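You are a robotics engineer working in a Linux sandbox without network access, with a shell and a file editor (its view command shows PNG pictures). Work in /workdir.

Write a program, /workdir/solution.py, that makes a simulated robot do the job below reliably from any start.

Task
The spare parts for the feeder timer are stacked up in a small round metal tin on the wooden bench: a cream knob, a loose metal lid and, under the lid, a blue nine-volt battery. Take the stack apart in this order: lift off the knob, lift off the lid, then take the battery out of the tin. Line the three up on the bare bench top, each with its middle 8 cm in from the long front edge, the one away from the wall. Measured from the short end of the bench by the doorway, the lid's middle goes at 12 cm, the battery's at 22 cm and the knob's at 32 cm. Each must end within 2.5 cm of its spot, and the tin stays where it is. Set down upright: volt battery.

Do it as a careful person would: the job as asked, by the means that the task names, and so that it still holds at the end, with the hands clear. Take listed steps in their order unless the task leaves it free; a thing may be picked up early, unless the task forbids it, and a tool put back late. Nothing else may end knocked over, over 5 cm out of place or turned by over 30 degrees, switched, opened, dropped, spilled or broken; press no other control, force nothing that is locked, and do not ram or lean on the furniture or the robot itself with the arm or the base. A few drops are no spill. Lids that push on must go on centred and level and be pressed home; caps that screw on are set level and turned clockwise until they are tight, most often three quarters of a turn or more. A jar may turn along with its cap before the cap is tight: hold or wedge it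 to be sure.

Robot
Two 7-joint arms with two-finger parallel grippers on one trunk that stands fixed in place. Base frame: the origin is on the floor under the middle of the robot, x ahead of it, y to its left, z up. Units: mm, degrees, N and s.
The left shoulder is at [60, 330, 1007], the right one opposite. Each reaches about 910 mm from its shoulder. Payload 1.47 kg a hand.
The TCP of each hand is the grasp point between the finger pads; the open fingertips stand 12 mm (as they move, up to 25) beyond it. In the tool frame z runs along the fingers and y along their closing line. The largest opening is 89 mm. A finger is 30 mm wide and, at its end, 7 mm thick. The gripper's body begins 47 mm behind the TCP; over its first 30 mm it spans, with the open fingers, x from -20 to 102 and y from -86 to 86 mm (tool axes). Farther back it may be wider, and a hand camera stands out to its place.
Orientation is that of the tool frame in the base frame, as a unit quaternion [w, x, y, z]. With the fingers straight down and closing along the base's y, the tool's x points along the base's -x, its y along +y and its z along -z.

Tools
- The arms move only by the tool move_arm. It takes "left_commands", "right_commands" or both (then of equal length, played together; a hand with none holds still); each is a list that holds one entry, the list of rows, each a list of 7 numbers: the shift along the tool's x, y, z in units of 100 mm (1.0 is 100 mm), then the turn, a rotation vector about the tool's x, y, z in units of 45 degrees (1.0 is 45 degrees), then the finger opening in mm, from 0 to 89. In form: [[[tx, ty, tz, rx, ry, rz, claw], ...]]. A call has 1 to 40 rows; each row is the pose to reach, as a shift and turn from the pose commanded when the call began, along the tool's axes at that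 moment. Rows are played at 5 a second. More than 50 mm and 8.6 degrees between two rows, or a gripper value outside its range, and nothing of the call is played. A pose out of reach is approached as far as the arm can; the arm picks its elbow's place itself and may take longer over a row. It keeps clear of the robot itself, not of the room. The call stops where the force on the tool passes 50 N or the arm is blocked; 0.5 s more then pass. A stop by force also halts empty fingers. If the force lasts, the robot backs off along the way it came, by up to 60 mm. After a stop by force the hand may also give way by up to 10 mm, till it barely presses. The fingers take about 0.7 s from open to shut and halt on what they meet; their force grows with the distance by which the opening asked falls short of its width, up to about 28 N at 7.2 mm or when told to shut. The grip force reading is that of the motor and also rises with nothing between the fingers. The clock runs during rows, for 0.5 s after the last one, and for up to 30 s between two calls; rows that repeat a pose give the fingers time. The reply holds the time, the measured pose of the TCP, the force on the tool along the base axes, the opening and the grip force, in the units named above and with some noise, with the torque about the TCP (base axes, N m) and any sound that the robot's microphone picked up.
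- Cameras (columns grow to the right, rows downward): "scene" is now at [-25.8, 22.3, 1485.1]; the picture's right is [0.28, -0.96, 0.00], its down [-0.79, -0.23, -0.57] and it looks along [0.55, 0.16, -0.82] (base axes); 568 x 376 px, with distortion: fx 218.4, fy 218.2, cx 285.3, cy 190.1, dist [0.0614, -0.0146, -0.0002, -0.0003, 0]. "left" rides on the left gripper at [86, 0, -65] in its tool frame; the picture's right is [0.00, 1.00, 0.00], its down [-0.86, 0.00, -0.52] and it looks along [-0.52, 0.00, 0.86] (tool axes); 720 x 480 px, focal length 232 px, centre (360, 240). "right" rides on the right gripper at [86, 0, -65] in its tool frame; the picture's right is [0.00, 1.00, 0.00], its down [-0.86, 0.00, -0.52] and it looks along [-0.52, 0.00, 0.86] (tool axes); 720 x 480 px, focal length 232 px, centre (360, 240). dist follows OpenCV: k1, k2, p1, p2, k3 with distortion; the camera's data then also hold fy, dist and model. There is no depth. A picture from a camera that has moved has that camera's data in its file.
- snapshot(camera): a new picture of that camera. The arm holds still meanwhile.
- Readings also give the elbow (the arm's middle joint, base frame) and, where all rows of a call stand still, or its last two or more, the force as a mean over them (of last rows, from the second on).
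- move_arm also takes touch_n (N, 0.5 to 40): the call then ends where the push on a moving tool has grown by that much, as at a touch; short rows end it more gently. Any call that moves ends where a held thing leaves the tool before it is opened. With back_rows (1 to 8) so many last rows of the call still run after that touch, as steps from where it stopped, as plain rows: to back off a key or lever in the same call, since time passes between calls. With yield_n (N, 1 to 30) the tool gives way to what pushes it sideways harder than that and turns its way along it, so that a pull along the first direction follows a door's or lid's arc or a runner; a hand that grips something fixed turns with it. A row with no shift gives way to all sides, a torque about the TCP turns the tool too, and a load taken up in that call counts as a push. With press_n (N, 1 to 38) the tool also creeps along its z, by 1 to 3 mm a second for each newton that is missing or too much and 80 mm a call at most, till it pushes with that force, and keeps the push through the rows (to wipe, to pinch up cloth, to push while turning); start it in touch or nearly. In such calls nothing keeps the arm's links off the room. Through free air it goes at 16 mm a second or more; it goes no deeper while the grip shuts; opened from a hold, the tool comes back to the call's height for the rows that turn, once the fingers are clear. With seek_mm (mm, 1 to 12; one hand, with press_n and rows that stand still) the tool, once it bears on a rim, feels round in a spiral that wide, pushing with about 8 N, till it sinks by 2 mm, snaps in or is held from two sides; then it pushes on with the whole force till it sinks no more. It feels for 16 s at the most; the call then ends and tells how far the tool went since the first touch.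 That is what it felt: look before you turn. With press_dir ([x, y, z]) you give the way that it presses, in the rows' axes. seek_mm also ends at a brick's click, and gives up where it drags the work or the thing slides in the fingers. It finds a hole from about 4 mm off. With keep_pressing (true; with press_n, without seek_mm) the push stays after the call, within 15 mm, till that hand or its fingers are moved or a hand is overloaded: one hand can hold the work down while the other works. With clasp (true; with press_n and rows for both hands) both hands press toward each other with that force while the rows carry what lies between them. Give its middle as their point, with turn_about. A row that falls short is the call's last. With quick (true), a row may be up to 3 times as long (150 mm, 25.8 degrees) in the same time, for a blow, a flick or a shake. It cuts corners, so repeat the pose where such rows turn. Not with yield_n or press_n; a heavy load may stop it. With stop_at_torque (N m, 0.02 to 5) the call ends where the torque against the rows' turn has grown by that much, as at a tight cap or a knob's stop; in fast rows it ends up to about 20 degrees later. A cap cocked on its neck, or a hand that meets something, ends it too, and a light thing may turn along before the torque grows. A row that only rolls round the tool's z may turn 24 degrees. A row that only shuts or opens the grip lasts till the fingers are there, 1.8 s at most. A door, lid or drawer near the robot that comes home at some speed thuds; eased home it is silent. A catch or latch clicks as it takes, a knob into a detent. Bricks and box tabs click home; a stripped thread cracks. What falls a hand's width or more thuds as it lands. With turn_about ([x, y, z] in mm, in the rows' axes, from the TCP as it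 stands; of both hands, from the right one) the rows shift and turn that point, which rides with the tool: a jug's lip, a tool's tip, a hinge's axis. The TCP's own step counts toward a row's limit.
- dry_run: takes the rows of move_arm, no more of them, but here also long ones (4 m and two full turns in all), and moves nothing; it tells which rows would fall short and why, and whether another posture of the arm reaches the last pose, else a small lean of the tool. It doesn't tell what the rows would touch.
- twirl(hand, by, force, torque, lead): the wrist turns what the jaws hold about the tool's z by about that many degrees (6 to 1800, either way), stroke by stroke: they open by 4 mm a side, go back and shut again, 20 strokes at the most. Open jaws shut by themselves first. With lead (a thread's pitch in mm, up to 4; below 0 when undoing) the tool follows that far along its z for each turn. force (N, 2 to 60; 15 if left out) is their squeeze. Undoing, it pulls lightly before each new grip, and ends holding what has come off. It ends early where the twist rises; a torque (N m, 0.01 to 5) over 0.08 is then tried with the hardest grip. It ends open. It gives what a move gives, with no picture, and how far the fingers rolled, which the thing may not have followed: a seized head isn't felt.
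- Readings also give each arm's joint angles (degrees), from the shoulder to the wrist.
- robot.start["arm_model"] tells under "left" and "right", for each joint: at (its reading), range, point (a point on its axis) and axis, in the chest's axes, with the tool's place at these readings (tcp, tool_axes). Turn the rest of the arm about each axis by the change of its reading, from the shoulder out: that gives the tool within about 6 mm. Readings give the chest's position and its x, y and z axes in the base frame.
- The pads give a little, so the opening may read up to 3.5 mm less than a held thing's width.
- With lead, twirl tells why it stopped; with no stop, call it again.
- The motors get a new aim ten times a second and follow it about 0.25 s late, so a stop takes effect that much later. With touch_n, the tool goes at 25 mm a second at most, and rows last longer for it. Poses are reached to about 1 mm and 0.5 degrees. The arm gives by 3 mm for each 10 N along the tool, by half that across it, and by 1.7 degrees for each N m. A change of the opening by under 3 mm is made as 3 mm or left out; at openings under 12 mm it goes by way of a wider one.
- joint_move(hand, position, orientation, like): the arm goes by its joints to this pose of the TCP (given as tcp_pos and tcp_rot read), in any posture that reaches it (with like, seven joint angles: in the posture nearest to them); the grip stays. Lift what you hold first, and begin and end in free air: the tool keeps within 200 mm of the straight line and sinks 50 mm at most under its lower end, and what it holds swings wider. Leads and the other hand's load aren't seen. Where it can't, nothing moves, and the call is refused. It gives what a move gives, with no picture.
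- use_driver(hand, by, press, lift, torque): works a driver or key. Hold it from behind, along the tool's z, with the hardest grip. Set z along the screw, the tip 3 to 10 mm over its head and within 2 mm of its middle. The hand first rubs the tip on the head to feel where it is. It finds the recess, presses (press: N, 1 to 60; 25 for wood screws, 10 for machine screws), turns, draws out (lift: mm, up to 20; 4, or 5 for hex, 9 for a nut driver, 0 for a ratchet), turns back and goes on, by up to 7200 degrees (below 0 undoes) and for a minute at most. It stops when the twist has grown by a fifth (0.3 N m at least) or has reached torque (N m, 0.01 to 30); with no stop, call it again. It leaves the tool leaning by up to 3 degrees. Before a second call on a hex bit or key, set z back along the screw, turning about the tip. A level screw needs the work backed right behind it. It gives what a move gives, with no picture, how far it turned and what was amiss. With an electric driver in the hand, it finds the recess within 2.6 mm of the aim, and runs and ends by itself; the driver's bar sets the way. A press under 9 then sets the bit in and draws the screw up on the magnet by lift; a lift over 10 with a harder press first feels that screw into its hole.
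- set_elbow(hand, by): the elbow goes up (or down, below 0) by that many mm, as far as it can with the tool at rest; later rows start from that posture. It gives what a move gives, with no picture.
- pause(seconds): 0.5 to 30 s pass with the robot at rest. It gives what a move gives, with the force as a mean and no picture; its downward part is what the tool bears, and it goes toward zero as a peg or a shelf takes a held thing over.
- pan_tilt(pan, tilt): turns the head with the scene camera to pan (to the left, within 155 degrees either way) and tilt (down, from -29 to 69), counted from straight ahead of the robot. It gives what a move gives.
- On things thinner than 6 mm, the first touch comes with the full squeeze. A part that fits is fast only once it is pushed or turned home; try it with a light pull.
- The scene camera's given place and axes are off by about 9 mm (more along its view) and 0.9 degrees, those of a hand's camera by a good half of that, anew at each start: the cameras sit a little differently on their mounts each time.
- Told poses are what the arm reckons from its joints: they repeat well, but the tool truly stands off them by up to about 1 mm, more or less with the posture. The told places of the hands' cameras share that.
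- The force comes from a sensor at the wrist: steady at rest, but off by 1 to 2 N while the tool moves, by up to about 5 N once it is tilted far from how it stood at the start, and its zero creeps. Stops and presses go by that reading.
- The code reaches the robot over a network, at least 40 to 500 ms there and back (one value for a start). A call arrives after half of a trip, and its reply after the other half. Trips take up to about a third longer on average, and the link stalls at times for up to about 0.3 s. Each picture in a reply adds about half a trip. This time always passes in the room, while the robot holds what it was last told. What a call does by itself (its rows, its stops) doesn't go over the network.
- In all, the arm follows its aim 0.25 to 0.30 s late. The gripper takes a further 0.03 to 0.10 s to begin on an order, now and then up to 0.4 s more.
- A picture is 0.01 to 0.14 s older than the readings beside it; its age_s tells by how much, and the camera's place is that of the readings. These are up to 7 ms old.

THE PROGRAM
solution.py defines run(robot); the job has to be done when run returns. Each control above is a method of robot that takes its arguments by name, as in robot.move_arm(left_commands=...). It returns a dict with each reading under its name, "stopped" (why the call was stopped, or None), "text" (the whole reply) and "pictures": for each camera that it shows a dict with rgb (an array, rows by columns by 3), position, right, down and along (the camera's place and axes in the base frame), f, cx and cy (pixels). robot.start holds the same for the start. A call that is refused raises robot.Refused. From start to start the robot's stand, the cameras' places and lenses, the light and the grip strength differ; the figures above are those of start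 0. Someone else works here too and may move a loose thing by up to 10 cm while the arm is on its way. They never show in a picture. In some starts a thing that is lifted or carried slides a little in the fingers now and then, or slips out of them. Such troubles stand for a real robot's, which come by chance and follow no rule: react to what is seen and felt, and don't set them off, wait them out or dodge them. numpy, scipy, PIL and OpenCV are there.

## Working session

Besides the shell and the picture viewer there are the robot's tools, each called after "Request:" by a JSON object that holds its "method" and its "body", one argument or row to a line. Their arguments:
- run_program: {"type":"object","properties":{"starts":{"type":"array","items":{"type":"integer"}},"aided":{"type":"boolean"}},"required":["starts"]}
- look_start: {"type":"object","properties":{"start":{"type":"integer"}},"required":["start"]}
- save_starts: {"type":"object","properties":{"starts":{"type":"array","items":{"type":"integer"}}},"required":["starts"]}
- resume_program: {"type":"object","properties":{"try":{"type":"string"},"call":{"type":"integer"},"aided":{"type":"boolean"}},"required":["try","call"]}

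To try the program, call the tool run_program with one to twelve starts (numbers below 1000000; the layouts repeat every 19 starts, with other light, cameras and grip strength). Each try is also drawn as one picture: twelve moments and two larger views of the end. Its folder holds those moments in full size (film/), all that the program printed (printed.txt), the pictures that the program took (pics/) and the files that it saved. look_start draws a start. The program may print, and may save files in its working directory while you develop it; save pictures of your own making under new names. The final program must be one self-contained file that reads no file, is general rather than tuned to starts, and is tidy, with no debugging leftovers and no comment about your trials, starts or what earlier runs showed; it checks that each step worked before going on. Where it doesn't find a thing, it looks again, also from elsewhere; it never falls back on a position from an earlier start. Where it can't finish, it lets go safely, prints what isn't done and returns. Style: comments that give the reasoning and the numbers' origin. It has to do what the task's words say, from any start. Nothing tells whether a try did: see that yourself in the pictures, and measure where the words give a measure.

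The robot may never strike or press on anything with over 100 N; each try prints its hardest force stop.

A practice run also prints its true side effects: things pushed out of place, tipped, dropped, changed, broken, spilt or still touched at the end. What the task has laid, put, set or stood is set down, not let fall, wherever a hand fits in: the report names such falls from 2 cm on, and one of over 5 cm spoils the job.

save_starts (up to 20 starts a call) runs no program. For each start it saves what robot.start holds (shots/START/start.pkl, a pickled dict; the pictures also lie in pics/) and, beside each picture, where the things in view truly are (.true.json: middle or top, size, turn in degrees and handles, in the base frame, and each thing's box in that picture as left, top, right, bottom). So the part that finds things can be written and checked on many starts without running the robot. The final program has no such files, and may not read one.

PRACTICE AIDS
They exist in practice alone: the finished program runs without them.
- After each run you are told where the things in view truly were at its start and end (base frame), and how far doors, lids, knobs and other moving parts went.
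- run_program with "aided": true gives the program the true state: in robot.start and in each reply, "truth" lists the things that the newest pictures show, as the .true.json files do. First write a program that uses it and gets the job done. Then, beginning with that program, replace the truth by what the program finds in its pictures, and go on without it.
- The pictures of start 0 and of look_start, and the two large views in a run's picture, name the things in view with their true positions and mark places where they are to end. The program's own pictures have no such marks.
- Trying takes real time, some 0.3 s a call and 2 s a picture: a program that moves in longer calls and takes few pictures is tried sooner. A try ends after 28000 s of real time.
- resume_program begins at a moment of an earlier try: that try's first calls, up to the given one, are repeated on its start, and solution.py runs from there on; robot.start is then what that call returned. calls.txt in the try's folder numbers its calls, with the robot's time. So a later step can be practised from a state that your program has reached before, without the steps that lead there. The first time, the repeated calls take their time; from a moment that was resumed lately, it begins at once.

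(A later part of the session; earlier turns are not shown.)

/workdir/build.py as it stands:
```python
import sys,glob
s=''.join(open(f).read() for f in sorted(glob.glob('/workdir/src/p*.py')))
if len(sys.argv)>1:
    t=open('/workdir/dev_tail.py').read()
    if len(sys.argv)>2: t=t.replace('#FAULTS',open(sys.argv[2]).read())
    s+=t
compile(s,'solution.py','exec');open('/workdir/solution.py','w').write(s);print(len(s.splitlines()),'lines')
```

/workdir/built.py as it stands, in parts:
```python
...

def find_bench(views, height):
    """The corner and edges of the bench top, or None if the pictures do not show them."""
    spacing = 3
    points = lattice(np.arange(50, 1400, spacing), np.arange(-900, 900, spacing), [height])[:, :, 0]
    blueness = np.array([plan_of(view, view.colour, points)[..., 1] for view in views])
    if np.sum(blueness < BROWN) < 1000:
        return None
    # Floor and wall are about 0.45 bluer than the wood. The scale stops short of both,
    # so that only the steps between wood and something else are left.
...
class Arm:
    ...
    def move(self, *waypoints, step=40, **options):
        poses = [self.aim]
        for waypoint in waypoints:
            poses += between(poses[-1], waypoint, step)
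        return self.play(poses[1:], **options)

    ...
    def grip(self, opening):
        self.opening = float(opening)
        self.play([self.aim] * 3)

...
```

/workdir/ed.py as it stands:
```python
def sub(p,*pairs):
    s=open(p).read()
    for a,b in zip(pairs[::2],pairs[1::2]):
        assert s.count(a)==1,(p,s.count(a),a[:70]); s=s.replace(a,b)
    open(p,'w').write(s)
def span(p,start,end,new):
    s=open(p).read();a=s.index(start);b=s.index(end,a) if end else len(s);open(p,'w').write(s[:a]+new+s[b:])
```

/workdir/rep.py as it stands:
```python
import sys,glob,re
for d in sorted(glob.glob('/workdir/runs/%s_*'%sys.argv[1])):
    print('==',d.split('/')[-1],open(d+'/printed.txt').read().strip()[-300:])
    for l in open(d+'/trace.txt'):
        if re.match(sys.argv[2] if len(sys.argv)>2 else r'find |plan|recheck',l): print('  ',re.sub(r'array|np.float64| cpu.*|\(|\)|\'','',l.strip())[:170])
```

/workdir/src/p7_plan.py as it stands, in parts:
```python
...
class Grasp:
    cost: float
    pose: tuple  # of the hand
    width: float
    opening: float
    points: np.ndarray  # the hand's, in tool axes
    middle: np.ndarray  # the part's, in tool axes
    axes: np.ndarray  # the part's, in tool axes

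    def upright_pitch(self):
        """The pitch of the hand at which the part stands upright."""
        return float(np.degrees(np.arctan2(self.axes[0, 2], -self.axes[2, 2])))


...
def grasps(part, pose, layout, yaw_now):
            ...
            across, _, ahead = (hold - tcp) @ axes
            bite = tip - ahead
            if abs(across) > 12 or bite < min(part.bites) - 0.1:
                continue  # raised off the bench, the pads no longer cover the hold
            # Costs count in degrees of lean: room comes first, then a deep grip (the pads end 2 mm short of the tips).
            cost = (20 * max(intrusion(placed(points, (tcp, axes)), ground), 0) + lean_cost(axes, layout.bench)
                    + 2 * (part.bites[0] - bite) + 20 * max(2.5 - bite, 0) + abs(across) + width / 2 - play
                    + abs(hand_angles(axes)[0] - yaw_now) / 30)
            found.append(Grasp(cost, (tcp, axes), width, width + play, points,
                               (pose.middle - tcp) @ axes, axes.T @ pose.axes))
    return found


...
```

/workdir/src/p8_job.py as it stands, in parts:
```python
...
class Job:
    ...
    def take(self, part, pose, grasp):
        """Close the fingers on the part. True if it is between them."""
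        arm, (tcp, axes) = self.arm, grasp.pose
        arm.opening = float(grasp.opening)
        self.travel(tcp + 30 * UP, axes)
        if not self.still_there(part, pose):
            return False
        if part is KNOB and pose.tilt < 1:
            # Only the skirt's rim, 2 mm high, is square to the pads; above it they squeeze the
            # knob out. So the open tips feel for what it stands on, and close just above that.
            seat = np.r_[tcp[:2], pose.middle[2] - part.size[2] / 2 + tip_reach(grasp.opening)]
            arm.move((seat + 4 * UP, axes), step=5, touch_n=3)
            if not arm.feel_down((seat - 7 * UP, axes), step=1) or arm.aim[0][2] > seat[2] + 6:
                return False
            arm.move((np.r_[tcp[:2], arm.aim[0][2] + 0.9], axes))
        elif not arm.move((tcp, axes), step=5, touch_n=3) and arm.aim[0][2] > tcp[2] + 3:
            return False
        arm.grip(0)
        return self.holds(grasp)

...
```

Request:
{"method": "run_program", "body": {
  "starts": [34,35,36,37,38,39,40,41],
  "aided": true
}}

```text
start 34: the program ran to its end; ended at 158 s after 91 calls; force stops 0; side effects: none; picture: runs/017_start34/film.png
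truly, at the start (base frame, mm): cream guitar knob middle [622.0, -14.0, 939.0], turned 45.0 degrees; archery bench top [1110.0, 304.0, 880.0], turned 45.0 degrees; split shot tin lid middle [622.0, -14.0, 925.0], turned 45.0 degrees; split shot tin middle [622.0, -14.0, 895.0], turned 45.0 degrees; grain scale tare button middle [499.0, -156.0, 902.0], slid to -0.0 (shut 0.0, open 3.0); grain scale power button middle [552.0, -103.0, 902.0], slid to -0.0 (shut 0.0, open 3.0); grain scale middle [559.0, -163.0, 889.0], turned -135.0 degrees; feeder run time dial middle [659.0, -228.0, 915.0], turned to 0.0 degrees (shut 0.0, open 180.0); feeder spinner plate middle [735.0, -255.0, 997.0], turned to 0.0 degrees (shut 0.0, open 360.0); game feeder timer test button middle [713.0, -176.0, 910.0], slid to -0.0 (shut 0.0, open 3.0)
truly, at the end (base frame, mm): cream guitar knob middle [606.0, 135.0, 887.0], turned 45.0 degrees; archery bench top [1110.0, 304.0, 880.0], turned 45.0 degrees; split shot tin lid middle [465.0, -9.0, 886.0], turned 46.0 degrees; blue nine volt battery middle [535.0, 63.0, 902.0], turned 45.0 degrees; split shot tin middle [622.0, -14.0, 895.0], turned 45.0 degrees; grain scale power button middle [552.0, -103.0, 902.0], slid to -0.0 (shut 0.0, open 3.0); red memory card middle [713.0, 139.0, 881.0], turned -125.0 degrees; grain scale tare button middle [499.0, -156.0, 902.0], slid to -0.0 (shut 0.0, open 3.0); grain scale middle [559.0, -163.0, 889.0], turned -135.0 degrees; blue memory card middle [766.0, 178.0, 881.0], turned -145.0 degrees; game feeder timer test button middle [713.0, -176.0, 910.0], slid to -0.0 (shut 0.0, open 3.0); card viewer middle [841.0, 63.0, 898.0], turned -135.0 degrees; feeder run time dial middle [659.0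, -228.0, 915.0], turned to 0.0 degrees (shut 0.0, open 180.0); feeder spinner plate middle [735.0, -255.0, 997.0], turned to 0.0 degrees (shut 0.0, open 360.0); game feeder timer middle [735.0, -255.0, 930.0], turned -135.0 degrees; fan wall switch middle [678.0, -571.0, 1205.0], turned to 50.0 degrees (shut 0.0, open 50.0)
truly, parts that move: grain scale tare button slides from 0 (shut) to 3 (open) mm: -0 at the start, -0 to -0 on the way, -0 at the end; grain scale power button slides from 0 (shut) to 3 (open) mm: -0 at the start, -0 to -0 on the way, -0 at the end; feeder run time dial turns from 0 (shut) to 180 (open) degrees: 0 at the start, 0 to 0 on the way, 0 at the end; feeder spinner plate turns from 0 (shut) to 360 (open) degrees: 0 at the start, 0 to 0 on the way, 0 at the end; game feeder timer test button slides from 0 (shut) to 3 (open) mm: -0 at the start, -0 to -0 on the way, -0 at the end; fan wall switch turns from 0 (shut) to 50 (open) degrees: 50 at the start, 50 to 50 on the way, 50 at the end; card viewer erase button slides from 0 (shut) to 3 (open) mm: -0 at the start, -0 to -0 on the way, -0 at the end; card viewer next button slides from 0 (shut) to 3 (open) mm: -0 at the start, -0 to -0 on the way, -0 at the end
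K L B

start 35: the program ran to its end; ended at 199 s after 91 calls; force stops 0; side effects: none; picture: runs/017_start35/film.png
truly, at the start (base frame, mm): cream guitar knob middle [552.0, -14.0, 939.0], turned 45.0 degrees; archery bench top [1040.0, 304.0, 880.0], turned 45.0 degrees; split shot tin lid middle [552.0, -14.0, 925.0], turned 45.0 degrees; split shot tin middle [552.0, -14.0, 895.0], turned 45.0 degrees; grain scale tare button middle [428.0, -156.0, 902.0], slid to -0.0 (shut 0.0, open 3.0); grain scale power button middle [481.0, -103.0, 902.0], slid to -0.0 (shut 0.0, open 3.0); grain scale middle [488.0, -163.0, 889.0], turned -135.0 degrees; feeder run time dial middle [588.0, -228.0, 915.0], turned to 0.0 degrees (shut 0.0, open 180.0); feeder spinner plate middle [665.0, -255.0, 997.0], turned to 0.0 degrees (shut 0.0, open 360.0); game feeder timer test button middle [643.0, -176.0, 910.0], slid to -0.0 (shut 0.0, open 3.0); red memory card middle [642.0, 139.0, 881.0], turned -125.0 degrees; game feeder timer middle [665.0, -255.0, 930.0], turned -135.0 degrees; blue memory card middle [695.0, 178.0, 881.0], turned -145.0 degrees; card viewer erase button middle [718.0, 53.0, 908.0], slid to -0.0 (shut 0.0, open 3.0)
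truly, at the end (base frame, mm): cream guitar knob middle [534.0, 135.0, 887.0], turned 45.0 degrees; split shot tin lid middle [392.0, -6.0, 886.0], turned 46.0 degrees; blue nine volt battery middle [463.0, 64.0, 902.0], turned 45.0 degrees; split shot tin middle [552.0, -14.0, 895.0], turned 45.0 degrees; grain scale power button middle [481.0, -103.0, 902.0], slid to -0.0 (shut 0.0, open 3.0); red memory card middle [642.0, 139.0, 881.0], turned -125.0 degrees; grain scale tare button middle [428.0, -156.0, 902.0], slid to -0.0 (shut 0.0, open 3.0); grain scale middle [488.0, -163.0, 889.0], turned -135.0 degrees; card viewer erase button middle [718.0, 53.0, 908.0], slid to -0.0 (shut 0.0, open 3.0); blue memory card middle [695.0, 178.0, 881.0], turned -145.0 degrees; card viewer next button middle [750.0, 85.0, 908.0], slid to -0.0 (shut 0.0, open 3.0); game feeder timer test button middle [643.0, -176.0, 910.0], slid to -0.0 (shut 0.0, open 3.0); card viewer middle [771.0, 63.0, 898.0], turned -135.0 degrees; feeder run time dial middle [588.0, -228.0, 915.0], turned to 0.0 degrees (shut 0.0, open 180.0); card viewer power button middle [781.0, 117.0, 908.0], slid to -0.0 (shut 0.0, open 3.0); fan light switch middle [574.0, -605.0, 1195.0], turned to -0.0 degrees (shut 0.0, open 50.0)
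truly, parts that move: grain scale tare button slides from 0 (shut) to 3 (open) mm: -0 at the start, -0 to -0 on the way, -0 at the end; grain scale power button slides from 0 (shut) to 3 (open) mm: -0 at the start, -0 to -0 on the way, -0 at the end; feeder run time dial turns from 0 (shut) to 180 (open) degrees: 0 at the start, 0 to 0 on the way, 0 at the end; feeder spinner plate turns from 0 (shut) to 360 (open) degrees: 0 at the start, 0 to 0 on the way, 0 at the end; game feeder timer test button slides from 0 (shut) to 3 (open) mm: -0 at the start, -0 to -0 on the way, -0 at the end; card viewer erase button slides from 0 (shut) to 3 (open) mm: -0 at the start, -0 to -0 on the way, -0 at the end; den light switch turns from 0 (shut) to 50 (open) degrees: 50 at the start, 50 to 50 on the way, 50 at the end; card viewer next button slides from 0 (shut) to 3 (open) mm: -0 at the start, -0 to -0 on the way, -0 at the end
K L B

start 36: the program ran to its end; ended at 190 s after 91 calls; force stops 0; side effects: none; picture: runs/017_start36/film.png
truly, at the start (base frame, mm): cream guitar knob middle [587.0, 21.0, 939.0], turned 45.0 degrees; archery bench top [1075.0, 339.0, 880.0], turned 45.0 degrees; split shot tin lid middle [587.0, 21.0, 925.0], turned 45.0 degrees; split shot tin middle [587.0, 21.0, 895.0], turned 45.0 degrees; grain scale tare button middle [464.0, -120.0, 902.0], slid to -0.0 (shut 0.0, open 3.0); grain scale power button middle [516.0, -68.0, 902.0], slid to -0.0 (shut 0.0, open 3.0); grain scale middle [523.0, -127.0, 889.0], turned -135.0 degrees; feeder run time dial middle [623.0, -192.0, 915.0], turned to 0.0 degrees (shut 0.0, open 180.0); red memory card middle [678.0, 175.0, 881.0], turned -125.0 degrees;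 feeder spinner plate middle [700.0, -219.0, 997.0], turned to 0.0 degrees (shut 0.0, open 360.0); game feeder timer test button middle [678.0, -141.0, 910.0], slid to -0.0 (shut 0.0, open 3.0); pink trail tape roll middle [799.0, -191.0, 1312.0], turned -133.0 degrees; game feeder timer middle [700.0, -219.0, 930.0], turned -135.0 degrees; blue memory card middle [730.0, 213.0, 881.0], turned -145.0 degrees
truly, at the end (base frame, mm): cream guitar knob middle [570.0, 169.0, 887.0], turned 44.0 degrees; split shot tin lid middle [428.0, 28.0, 886.0], turned 45.0 degrees; blue nine volt battery middle [499.0, 99.0, 902.0], turned 45.0 degrees; split shot tin middle [587.0, 21.0, 895.0], turned 45.0 degrees; grain scale power button middle [516.0, -68.0, 902.0], slid to -0.0 (shut 0.0, open 3.0); red memory card middle [678.0, 175.0, 881.0], turned -125.0 degrees; grain scale tare button middle [464.0, -120.0, 902.0], slid to -0.0 (shut 0.0, open 3.0); grain scale middle [523.0, -127.0, 889.0], turned -135.0 degrees; card viewer erase button middle [753.0, 88.0, 908.0], slid to -0.0 (shut 0.0, open 3.0); blue memory card middle [730.0, 213.0, 881.0], turned -145.0 degrees; card viewer next button middle [785.0, 120.0, 908.0], slid to -0.0 (shut 0.0, open 3.0); game feeder timer test button middle [678.0, -141.0, 910.0], slid to -0.0 (shut 0.0, open 3.0); card viewer middle [806.0, 99.0, 898.0], turned -135.0 degrees; feeder run time dial middle [623.0, -192.0, 915.0], turned to 0.0 degrees (shut 0.0, open 180.0); card viewer power button middle [817.0, 152.0, 908.0], slid to -0.0 (shut 0.0, open 3.0); feeder spinner plate middle [700.0, -219.0, 997.0], turned to 0.0 degrees (shut 0.0, open 360.0)
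truly, parts that move: grain scale tare button slides from 0 (shut) to 3 (open) mm: -0 at the start, -0 to -0 on the way, -0 at the end; grain scale power button slides from 0 (shut) to 3 (open) mm: -0 at the start, -0 to -0 on the way, -0 at the end; feeder run time dial turns from 0 (shut) to 180 (open) degrees: 0 at the start, 0 to 0 on the way, 0 at the end; feeder spinner plate turns from 0 (shut) to 360 (open) degrees: 0 at the start, 0 to 0 on the way, 0 at the end; game feeder timer test button slides from 0 (shut) to 3 (open) mm: -0 at the start, -0 to -0 on the way, -0 at the end; fan wall switch turns from 0 (shut) to 50 (open) degrees: 50 at the start, 50 to 50 on the way, 50 at the end; mud room light switch turns from 0 (shut) to 50 (open) degrees: 50 at the start, 50 to 50 on the way, 50 at the end; den light switch turns from 0 (shut) to 50 (open) degrees: 50 at the start, 50 to 50 on the way, 50 at the end
K L B

start 37: the program ran to its end; ended at 165 s after 91 calls; force stops 0; side effects: none; picture: runs/017_start37/film.png
truly, at the start (base frame, mm): cream guitar knob middle [622.0, -14.0, 939.0], turned 45.0 degrees; archery bench top [1110.0, 304.0, 880.0], turned 45.0 degrees; split shot tin lid middle [622.0, -14.0, 925.0], turned 45.0 degrees; blue nine volt battery middle [622.0, -14.0, 906.0], turned 45.0 degrees; split shot tin middle [622.0, -14.0, 895.0], turned 45.0 degrees; grain scale tare button middle [499.0, -156.0, 902.0], slid to -0.0 (shut 0.0, open 3.0); grain scale power button middle [552.0, -103.0, 902.0], slid to -0.0 (shut 0.0, open 3.0); grain scale middle [559.0, -163.0, 889.0], turned -135.0 degrees; red memory card middle [713.0, 139.0, 881.0], turned -125.0 degrees; feeder run time dial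 middle [659.0, -228.0, 915.0], turned to 0.0 degrees (shut 0.0, open 180.0); feeder spinner plate middle [735.0, -255.0, 997.0], turned to 0.0 degrees (shut 0.0, open 360.0)
truly, at the end (base frame, mm): cream guitar knob middle [604.0, 136.0, 887.0], turned 45.0 degrees; archery bench top [1110.0, 304.0, 880.0], turned 45.0 degrees; split shot tin lid middle [462.0, -6.0, 886.0], turned 46.0 degrees; blue nine volt battery middle [533.0, 66.0, 902.0], turned 45.0 degrees; split shot tin middle [622.0, -14.0, 895.0], turned 45.0 degrees; grain scale power button middle [552.0, -103.0, 902.0], slid to -0.0 (shut 0.0, open 3.0); red memory card middle [713.0, 139.0, 881.0], turned -125.0 degrees; grain scale middle [559.0, -163.0, 889.0], turned -135.0 degrees; card viewer erase button middle [788.0, 53.0, 908.0], slid to -0.0 (shut 0.0, open 3.0); blue memory card middle [766.0, 178.0, 881.0], turned -145.0 degrees; game feeder timer test button middle [713.0, -176.0, 910.0], slid to -0.0 (shut 0.0, open 3.0); card viewer middle [841.0, 63.0, 898.0], turned -135.0 degrees; feeder run time dial middle [659.0, -228.0, 915.0], turned to 0.0 degrees (shut 0.0, open 180.0); feeder spinner plate middle [735.0, -255.0, 997.0], turned to 0.0 degrees (shut 0.0, open 360.0); game feeder timer middle [735.0, -255.0, 930.0], turned -135.0 degrees; fan light switch middle [644.0, -605.0, 1195.0], turned to -0.0 degrees (shut 0.0, open 50.0)
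truly, parts that move: grain scale tare button slides from 0 (shut) to 3 (open) mm: -0 at the start, -0 to -0 on the way, -0 at the end; grain scale power button slides from 0 (shut) to 3 (open) mm: -0 at the start, -0 to -0 on the way, -0 at the end; feeder run time dial turns from 0 (shut) to 180 (open) degrees: 0 at the start, 0 to 0 on the way, 0 at the end; feeder spinner plate turns from 0 (shut) to 360 (open) degrees: 0 at the start, 0 to 0 on the way, 0 at the end; fan light switch turns from 0 (shut) to 50 (open) degrees: -0 at the start, -0 to -0 on the way, -0 at the end; game feeder timer test button slides from 0 (shut) to 3 (open) mm: -0 at the start, -0 to -0 on the way, -0 at the end; card viewer erase button slides from 0 (shut) to 3 (open) mm: -0 at the start, -0 to -0 on the way, -0 at the end; card viewer next button slides from 0 (shut) to 3 (open) mm: -0 at the start, -0 to -0 on the way, -0 at the end
K L B

start 38: the program ran to its end; ended at 176 s after 91 calls; force stops 0; side effects: none; picture: runs/017_start38/film.png
truly, at the start (base frame, mm): cream guitar knob middle [658.0, 21.0, 939.0], turned 45.0 degrees; archery bench top [1146.0, 339.0, 880.0], turned 45.0 degrees; split shot tin lid middle [658.0, 21.0, 925.0], turned 45.0 degrees; blue nine volt battery middle [658.0, 21.0, 906.0], turned 45.0 degrees; split shot tin middle [658.0, 21.0, 895.0], turned 45.0 degrees; grain scale tare button middle [535.0, -120.0, 902.0], slid to -0.0 (shut 0.0, open 3.0); grain scale power button middle [587.0, -68.0, 902.0], slid to -0.0 (shut 0.0, open 3.0); grain scale middle [594.0, -127.0, 889.0], turned -135.0 degrees; feeder run time dial middle [694.0, -192.0, 915.0], turned to 0.0 degrees (shut 0.0, open 180.0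); feeder spinner plate middle [771.0, -219.0, 997.0], turned to 0.0 degrees (shut 0.0, open 360.0); game feeder timer test button middle [749.0, -141.0, 910.0], slid to -0.0 (shut 0.0, open 3.0)
truly, at the end (base frame, mm): cream guitar knob middle [642.0, 169.0, 887.0], turned 45.0 degrees; archery bench top [1146.0, 339.0, 880.0], turned 45.0 degrees; split shot tin lid middle [500.0, 30.0, 886.0], turned 48.0 degrees; blue nine volt battery middle [572.0, 99.0, 902.0], turned 45.0 degrees; split shot tin middle [658.0, 21.0, 895.0], turned 45.0 degrees; grain scale power button middle [587.0, -68.0, 902.0], slid to -0.0 (shut 0.0, open 3.0); red memory card middle [749.0, 175.0, 881.0], turned -125.0 degrees; grain scale tare button middle [535.0, -120.0, 902.0], slid to -0.0 (shut 0.0, open 3.0); grain scale middle [594.0, -127.0, 889.0], turned -135.0 degrees; card viewer erase button middle [824.0, 88.0, 908.0], slid to -0.0 (shut 0.0, open 3.0); blue memory card middle [801.0, 213.0, 881.0], turned -145.0 degrees; card viewer next button middle [856.0, 120.0, 908.0], slid to -0.0 (shut 0.0, open 3.0); game feeder timer test button middle [749.0, -141.0, 910.0], slid to -0.0 (shut 0.0, open 3.0); card viewer middle [877.0, 99.0, 898.0], turned -135.0 degrees; feeder run time dial middle [694.0, -192.0, 915.0], turned to 0.0 degrees (shut 0.0, open 180.0); card viewer power button middle [887.0, 152.0, 908.0], slid to -0.0 (shut 0.0, open 3.0)
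truly, parts that move: grain scale tare button slides from 0 (shut) to 3 (open) mm: -0 at the start, -0 to -0 on the way, -0 at the end; grain scale power button slides from 0 (shut) to 3 (open) mm: -0 at the start, -0 to -0 on the way, -0 at the end; feeder run time dial turns from 0 (shut) to 180 (open) degrees: 0 at the start, 0 to 0 on the way, 0 at the end; feeder spinner plate turns from 0 (shut) to 360 (open) degrees: 0 at the start, 0 to 0 on the way, 0 at the end; game feeder timer test button slides from 0 (shut) to 3 (open) mm: -0 at the start, -0 to -0 on the way, -0 at the end; card viewer erase button slides from 0 (shut) to 3 (open) mm: -0 at the start, -0 to -0 on the way, -0 at the end; card viewer next button slides from 0 (shut) to 3 (open) mm: -0 at the start, -0 to -0 on the way, -0 at the end; box call paddle turns from 0 (shut) to 46 (open) degrees: 0 at the start, 0 to 0 on the way, 0 at the end
K L B

start 39: the program ran to its end; ended at 194 s after 91 calls; force stops 0; side effects: none; picture: runs/017_start39/film.png
truly, at the start (base frame, mm): cream guitar knob middle [552.0, -14.0, 939.0], turned 45.0 degrees; archery bench top [1039.0, 304.0, 880.0], turned 45.0 degrees; split shot tin lid middle [552.0, -14.0, 925.0], turned 45.0 degrees; split shot tin middle [552.0, -14.0, 895.0], turned 45.0 degrees; grain scale tare button middle [429.0, -156.0, 902.0], slid to -0.0 (shut 0.0, open 3.0); grain scale power button middle [481.0, -103.0, 902.0], slid to -0.0 (shut 0.0, open 3.0); grain scale middle [488.0, -163.0, 889.0], turned -135.0 degrees; feeder run time dial middle [588.0, -227.0, 915.0], turned to 0.0 degrees (shut 0.0, open 180.0); feeder spinner plate middle [665.0, -255.0, 997.0], turned to 0.0 degrees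 (shut 0.0, open 360.0); game feeder timer test button middle [643.0, -176.0, 910.0], slid to -0.0 (shut 0.0, open 3.0); game feeder timer middle [665.0, -255.0, 930.0], turned -135.0 degrees; red memory card middle [642.0, 139.0, 881.0], turned -125.0 degrees
truly, at the end (base frame, mm): cream guitar knob middle [535.0, 135.0, 887.0], turned 45.0 degrees; split shot tin lid middle [392.0, -5.0, 886.0], turned 45.0 degrees; blue nine volt battery middle [462.0, 65.0, 902.0], turned 45.0 degrees; split shot tin middle [552.0, -14.0, 895.0], turned 45.0 degrees; grain scale power button middle [481.0, -103.0, 902.0], slid to -0.0 (shut 0.0, open 3.0); red memory card middle [642.0, 139.0, 881.0], turned -125.0 degrees; grain scale tare button middle [429.0, -156.0, 902.0], slid to -0.0 (shut 0.0, open 3.0); grain scale middle [488.0, -163.0, 889.0], turned -135.0 degrees; card viewer erase button middle [718.0, 53.0, 908.0], slid to -0.0 (shut 0.0, open 3.0); blue memory card middle [695.0, 178.0, 881.0], turned -145.0 degrees; card viewer next button middle [750.0, 85.0, 908.0], slid to -0.0 (shut 0.0, open 3.0); game feeder timer test button middle [643.0, -176.0, 910.0], slid to -0.0 (shut 0.0, open 3.0); card viewer middle [771.0, 64.0, 898.0], turned -135.0 degrees; feeder run time dial middle [588.0, -227.0, 915.0], turned to 0.0 degrees (shut 0.0, open 180.0); card viewer power button middle [781.0, 117.0, 908.0], slid to -0.0 (shut 0.0, open 3.0); feeder spinner plate middle [665.0, -255.0, 997.0], turned to 0.0 degrees (shut 0.0, open 360.0)
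truly, parts that move: grain scale tare button slides from 0 (shut) to 3 (open) mm: -0 at the start, -0 to -0 on the way, -0 at the end; grain scale power button slides from 0 (shut) to 3 (open) mm: -0 at the start, -0 to -0 on the way, -0 at the end; feeder run time dial turns from 0 (shut) to 180 (open) degrees: 0 at the start, 0 to 0 on the way, 0 at the end; feeder spinner plate turns from 0 (shut) to 360 (open) degrees: 0 at the start, 0 to 0 on the way, 0 at the end; game feeder timer test button slides from 0 (shut) to 3 (open) mm: -0 at the start, -0 to -0 on the way, -0 at the end; card viewer erase button slides from 0 (shut) to 3 (open) mm: -0 at the start, -0 to -0 on the way, -0 at the end; card viewer next button slides from 0 (shut) to 3 (open) mm: -0 at the start, -0 to -0 on the way, -0 at the end; card viewer power button slides from 0 (shut) to 3 (open) mm: -0 at the start, -0 to -0 on the way, -0 at the end
K L B

start 40: the program ran to its end; ended at 175 s after 91 calls; force stops 0; side effects: none; picture: runs/017_start40/film.png
truly, at the start (base frame, mm): cream guitar knob middle [587.0, 21.0, 939.0], turned 45.0 degrees; archery bench top [1075.0, 339.0, 880.0], turned 45.0 degrees; split shot tin lid middle [587.0, 21.0, 925.0], turned 45.0 degrees; blue nine volt battery middle [587.0, 21.0, 906.0], turned 45.0 degrees; split shot tin middle [587.0, 21.0, 895.0], turned 45.0 degrees; grain scale tare button middle [464.0, -120.0, 902.0], slid to -0.0 (shut 0.0, open 3.0); grain scale power button middle [516.0, -68.0, 902.0], slid to -0.0 (shut 0.0, open 3.0); grain scale middle [523.0, -127.0, 889.0], turned -135.0 degrees; feeder run time dial middle [623.0, -192.0, 915.0], turned to 0.0 degrees (shut 0.0, open 180.0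); feeder spinner plate middle [700.0, -219.0, 997.0], turned to 0.0 degrees (shut 0.0, open 360.0); game feeder timer test button middle [678.0, -141.0, 910.0], slid to -0.0 (shut 0.0, open 3.0); game feeder timer middle [700.0, -219.0, 930.0], turned -135.0 degrees; red memory card middle [678.0, 175.0, 881.0], turned -125.0 degrees
truly, at the end (base frame, mm): cream guitar knob middle [568.0, 169.0, 887.0], turned 45.0 degrees; archery bench top [1075.0, 339.0, 880.0], turned 45.0 degrees; split shot tin lid middle [425.0, 29.0, 886.0], turned 45.0 degrees; blue nine volt battery middle [497.0, 99.0, 902.0], turned 45.0 degrees; split shot tin middle [587.0, 21.0, 895.0], turned 45.0 degrees; grain scale power button middle [516.0, -68.0, 902.0], slid to -0.0 (shut 0.0, open 3.0); red memory card middle [678.0, 175.0, 881.0], turned -125.0 degrees; grain scale tare button middle [464.0, -120.0, 902.0], slid to -0.0 (shut 0.0, open 3.0); grain scale middle [523.0, -127.0, 889.0], turned -135.0 degrees; card viewer erase button middle [753.0, 88.0, 908.0], slid to -0.0 (shut 0.0, open 3.0); blue memory card middle [730.0, 213.0, 881.0], turned -145.0 degrees; card viewer next button middle [785.0, 120.0, 908.0], slid to -0.0 (shut 0.0, open 3.0); game feeder timer test button middle [678.0, -141.0, 910.0], slid to -0.0 (shut 0.0, open 3.0); card viewer middle [806.0, 99.0, 898.0], turned -135.0 degrees; feeder run time dial middle [623.0, -192.0, 915.0], turned to 0.0 degrees (shut 0.0, open 180.0); card viewer power button middle [817.0, 152.0, 908.0], slid to -0.0 (shut 0.0, open 3.0)
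truly, parts that move: grain scale tare button slides from 0 (shut) to 3 (open) mm: -0 at the start, -0 to -0 on the way, -0 at the end; grain scale power button slides from 0 (shut) to 3 (open) mm: -0 at the start, -0 to -0 on the way, -0 at the end; feeder run time dial turns from 0 (shut) to 180 (open) degrees: 0 at the start, 0 to 0 on the way, 0 at the end; feeder spinner plate turns from 0 (shut) to 360 (open) degrees: 0 at the start, 0 to 0 on the way, 0 at the end; game feeder timer test button slides from 0 (shut) to 3 (open) mm: -0 at the start, -0 to -0 on the way, -0 at the end; card viewer erase button slides from 0 (shut) to 3 (open) mm: -0 at the start, -0 to -0 on the way, -0 at the end; card viewer next button slides from 0 (shut) to 3 (open) mm: -0 at the start, -0 to -0 on the way, -0 at the end; box call paddle turns from 0 (shut) to 46 (open) degrees: 0 at the start, 0 to 0 on the way, 0 at the end
K L B

start 41: the program ran to its end; ended at 212 s after 104 calls; force stops 0; side effects: none; picture: runs/017_start41/film.png
truly, at the start (base frame, mm): cream guitar knob middle [622.0, -14.0, 939.0], turned 45.0 degrees; archery bench top [1110.0, 304.0, 880.0], turned 45.0 degrees; split shot tin lid middle [622.0, -14.0, 925.0], turned 45.0 degrees; split shot tin middle [622.0, -14.0, 895.0], turned 45.0 degrees; grain scale tare button middle [499.0, -156.0, 902.0], slid to -0.0 (shut 0.0, open 3.0); grain scale power button middle [552.0, -103.0, 902.0], slid to -0.0 (shut 0.0, open 3.0); grain scale middle [559.0, -163.0, 889.0], turned -135.0 degrees; feeder run time dial middle [659.0, -228.0, 915.0], turned to 0.0 degrees (shut 0.0, open 180.0); feeder spinner plate middle [735.0, -255.0, 997.0], turned to 0.0 degrees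 (shut 0.0, open 360.0); game feeder timer test button middle [713.0, -176.0, 910.0], slid to -0.0 (shut 0.0, open 3.0); game feeder timer middle [735.0, -255.0, 930.0], turned -135.0 degrees
truly, at the end (base frame, mm): cream guitar knob middle [604.0, 134.0, 887.0], turned 45.0 degrees; split shot tin lid middle [462.0, -7.0, 886.0], turned 46.0 degrees; blue nine volt battery middle [533.0, 64.0, 902.0], turned 45.0 degrees; split shot tin middle [622.0, -14.0, 895.0], turned 45.0 degrees; grain scale power button middle [552.0, -103.0, 902.0], slid to -0.0 (shut 0.0, open 3.0); red memory card middle [713.0, 139.0, 881.0], turned -125.0 degrees; grain scale tare button middle [499.0, -156.0, 902.0], slid to -0.0 (shut 0.0, open 3.0); grain scale middle [559.0, -163.0, 889.0], turned -135.0 degrees; card viewer erase button middle [788.0, 53.0, 908.0], slid to -0.0 (shut 0.0, open 3.0); blue memory card middle [766.0, 178.0, 881.0], turned -145.0 degrees; card viewer next button middle [820.0, 85.0, 908.0], slid to -0.0 (shut 0.0, open 3.0); game feeder timer test button middle [713.0, -176.0, 910.0], slid to -0.0 (shut 0.0, open 3.0); card viewer middle [841.0, 63.0, 898.0], turned -135.0 degrees; feeder run time dial middle [659.0, -228.0, 915.0], turned to 0.0 degrees (shut 0.0, open 180.0); card viewer power button middle [852.0, 116.0, 908.0], slid to -0.0 (shut 0.0, open 3.0); feeder spinner plate middle [735.0, -255.0, 997.0], turned to 0.0 degrees (shut 0.0, open 360.0)
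truly, parts that move: grain scale tare button slides from 0 (shut) to 3 (open) mm: -0 at the start, -0 to -0 on the way, -0 at the end; grain scale power button slides from 0 (shut) to 3 (open) mm: -0 at the start, -0 to -0 on the way, -0 at the end; feeder run time dial turns from 0 (shut) to 180 (open) degrees: 0 at the start, 0 to 0 on the way, 0 at the end; feeder spinner plate turns from 0 (shut) to 360 (open) degrees: 0 at the start, 0 to 0 on the way, 0 at the end; game feeder timer test button slides from 0 (shut) to 3 (open) mm: -0 at the start, -0 to -0 on the way, -0 at the end; card viewer erase button slides from 0 (shut) to 3 (open) mm: -0 at the start, -0 to -0 on the way, -0 at the end; card viewer next button slides from 0 (shut) to 3 (open) mm: -0 at the start, -0 to -0 on the way, -0 at the end; card viewer power button slides from 0 (shut) to 3 (open) mm: -0 at the start, -0 to -0 on the way, -0 at the end
K L B miss B
```

```bash
cd /workdir; awk '/find battery/{c++} c>=1' runs/017_start41/trace.txt | sed -e 's/array//g; s/np.float64//g; s/stopped in row \([0-9]*\)[^]]*/stop\1/' | grep -v snap | cut -c1-190 | head -26; python rep.py 017 'find_bench|recheck' | tr -d '\n' | sed 's/==/\n/g; s/recheck//g; s/find_bench//g; s/  */ /g; s/score //g'
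```

```text
find battery [622.3 -13.4 907.4] tilt 0 score 0.76 err [0.3 0.6 1.4] true tilt 0 cpu 4.3
search tin [622.  -14.1 894.5] tilt 0 score 0.76 err [-0.  -0.1 -0.5] true tilt 0 cpu 1.3
plan ('cost 2', ([622.3, -13.4, 928.4]), ([224.5,   0. ,   0. ]), 'mid', ([ 0.,  0., 21.]), 'to', ([533. ,  64.6, 923.7]), ([225.,   0.,   0.])) cpu 0.2
  76 mv 6  [622.5, -13.2, 971.5] [224.4   0.    0. ] w 25.2 0.0 Fz -0.2 t 158.6 []
recheck [1.  0.8 0. ] score 0.99
still_there True cpu 0.1
  78 mv 9 3 [622.5, -13.1, 934.4] [224.5   0.    0. ] w 25.2 0.0 Fz 0.3 t 161.9 ['stop9]
take False cpu 0.1
  79 mv 3  [622.4, -13.1, 934.5] [224.5   0.    0. ] w 25.6 0.0 Fz -0.1 t 163.3 []
  80 mv 3  [622.7, -13.1, 989.9] [224.6   0.    0. ] w 25.2 0.0 Fz -0.3 t 164.8 []
  81 mv 6  [622.3, -13.4, 990.1] [255.3   0.2  -0. ] w 88.8 0.1 Fz -0.5 t 167.5 []
  83 mv 16  [622.5, -12.7, 990.4] [149.9  -0.1   0. ] w 88.8 0.0 Fz -0.3 t 172.0 []
  85 mv 15  [622.1, -14.1, 990.5] [44.9 -0.1 -0. ] w 88.8 0.0 Fz -0.4 t 176.3 []
search battery [621.6 -13.4 907.1] tilt 0 score 0.78 err [-0.4  1.6  1.1] true tilt 0 cpu 2.9
find battery [621.6 -13.4 907.1] tilt 0 score 0.78 err [-0.4  1.6  1.1] true tilt 0 cpu 3.0
search tin [621.9 -14.6 894.6] tilt 0 score 0.78 err [-0.1  0.4 -0.4] true tilt 0 cpu 1.5
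plan ('cost 1', ([621.6, -13.4, 928.1]), ([48.4,  0. ,  0. ]), 'mid', ([ 0.,  0., 21.]), 'to', ([533. ,  64.6, 923.7]), ([45.,  0.,  0.])) cpu 0.2
  89 mv 2  [621.4, -13.8, 971.7] [48.5 -0.1 -0.2] w 24.8 0.0 Fz -0.2 t 183.8 []
recheck [-0.7 -1.1  0. ] score 0.46
still_there True cpu 0.1
  91 mv 9 3 [621.0, -13.7, 927.9] [48.3 -0.2 -0.2] w 24.8 0.1 Fz -0.6 t 187.0 []
  92 mv 3  [621.1, -13.4, 927.5] [48.4 -0.1 -0. ] w 17.2 27.6 Fz -0.5 t 188.6 []
take True cpu 0.1
  93 mv 5  [621.5, -12.7, 971.0] [48.4 -0.1 -0. ] w 17.2 27.4 Fz -1.0 t 190.4 []
  94 mv 9  [532.8, 64.5, 938.9] [45.2  0.2 -0.3] w 17.2 27.7 Fz -0.6 t 193.1 []
  95 mv 14 2 [533.3, 64.4, 923.4] [45.2  0.1 -0.2] w 17.2 28.2 Fz -0.2 t 196.0 ['stop10]

 017_start34 K L B [313.8, -28.9, 880. ], 44.75 [322.4, -36.1, 880.7], 45.0 [-1.1 1. 0. ] 0.68 [-0.2 1.4 0. ] 0.78 [0.7 1.8 0. ] 0.99
 017_start35 K L B [250.2, -32.9, 880. ], 44.75 [250.2, -32.9, 879.7], 44.75 [-0.2 0.3 0. ] 0.53 [-0.1 -0.4 0. ] 0.83 [0.8 1.5 0. ] 1.00
 017_start36 K L B [286.5, -4.7, 880. ], 45.75 [286.4, 1.7, 880.7], 44.5 [0.1 1. 0. ] 0.64 [ 0.2 -0.1 0. ] 0.83 [0.8 0.5 0. ] 1.00
 017_start37 K L B [309.7, -31.8, 876. ], 45.0 [320. , -32.5, 880.2], 44.5 [-1.8 -0.2 0. ] 0.62 [-0.1 -0. 0. ] 0.84 [0.6 0.6 0. ] 1.05
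 017_start38 K L B [354.4, 13.9, 884. ], 44.5 [358.5, 2.7, 880. ], 44.75 [0.4 0.6 0. ] 0.61 [0.4 0.4 0. ] 0.81 [ 1.1 -0.5 0. ] 1.01
 017_start39 K L B [252.8, -36. , 884. ], 45.5 [250.2, -32.9, 880.4], 44.75 [ 0.7 -0.8 0. ] 0.62 [ 0.1 -0. 0. ] 0.86 [0.7 1. 0. ] 0.97
 017_start40 K L B [284.3, -6.4, 880. ], 45.0 [284.3, 0.9, 880.3], 44.75 [ 1.6 -0. 0. ] 0.70 [0.5 0.1 0. ] 0.83 [0.9 1. 0. ] 1.00
 017_start41 K L B miss B [312. , -28.3, 876. ], 45.25 [320. , -32.5, 880.2], 44.5 [0.3 0.7 0. ] 0.54 [-0.2 0.2 0. ] 0.78 [1. 0.8 0. ] 0.99 [-0.7 -1.1 0. ] 0.46
```

```bash
cd /workdir && python - <<'EOF'
from ed import *
p='src/p7_plan.py'
sub(p,"    opening: float\n","    opening: float\n    spare: float  # how far the hand may stop short and still get a grip\n",
"width, width + play, points,","width, width + play, max(bite - min(part.bites), 3), points,")
p='src/p8_job.py'
sub(p,"""        elif not arm.move((tcp, axes), step=5, touch_n=3) and arm.aim[0][2] > tcp[2] + 3:
            return False
""","""        elif not arm.move((tcp, axes), step=5, touch_n=3):
            # A finger met something, such as the tin's rim: the part then hangs that much lower.
            if arm.aim[0][2] > tcp[2] + grasp.spare:
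                return False
            grasp.middle = (pose.middle - arm.aim[0]) @ axes
""")
EOF
cat > faults.py <<'EOF'
_carry = Job.carry; _DONE = {}
def _faulty(self, part, pose, grasp, release):
    rng = np.random.default_rng(int(abs(self.mount_shift.sum()) * 1e4) + len(part.name))
    if part in _DONE: return _carry(self, part, pose, grasp, release)
    _DONE[part] = 1; arm = self.arm; move = arm.move; f = rng.uniform(0, 0.75)
    def hacked(*w, **k):
        if k.get('step') != 20: return move(*w, **k)
        n = int(f * len(w)); _EV.append('drop%.2f' % f); o = arm.opening
        arm.move = move
        if n: move(*w[:n], step=20)
        arm.opening = min(grasp.width + 10, 89.0); move(*w[n:n + 2], step=7); arm.opening = o; arm.grip(0); return False
    arm.move = hacked
    try: return _carry(self, part, pose, grasp, release)
    finally: arm.move = move
Job.carry = _faulty
EOF
python build.py dev faults.py
```

```text
1226 lines
```

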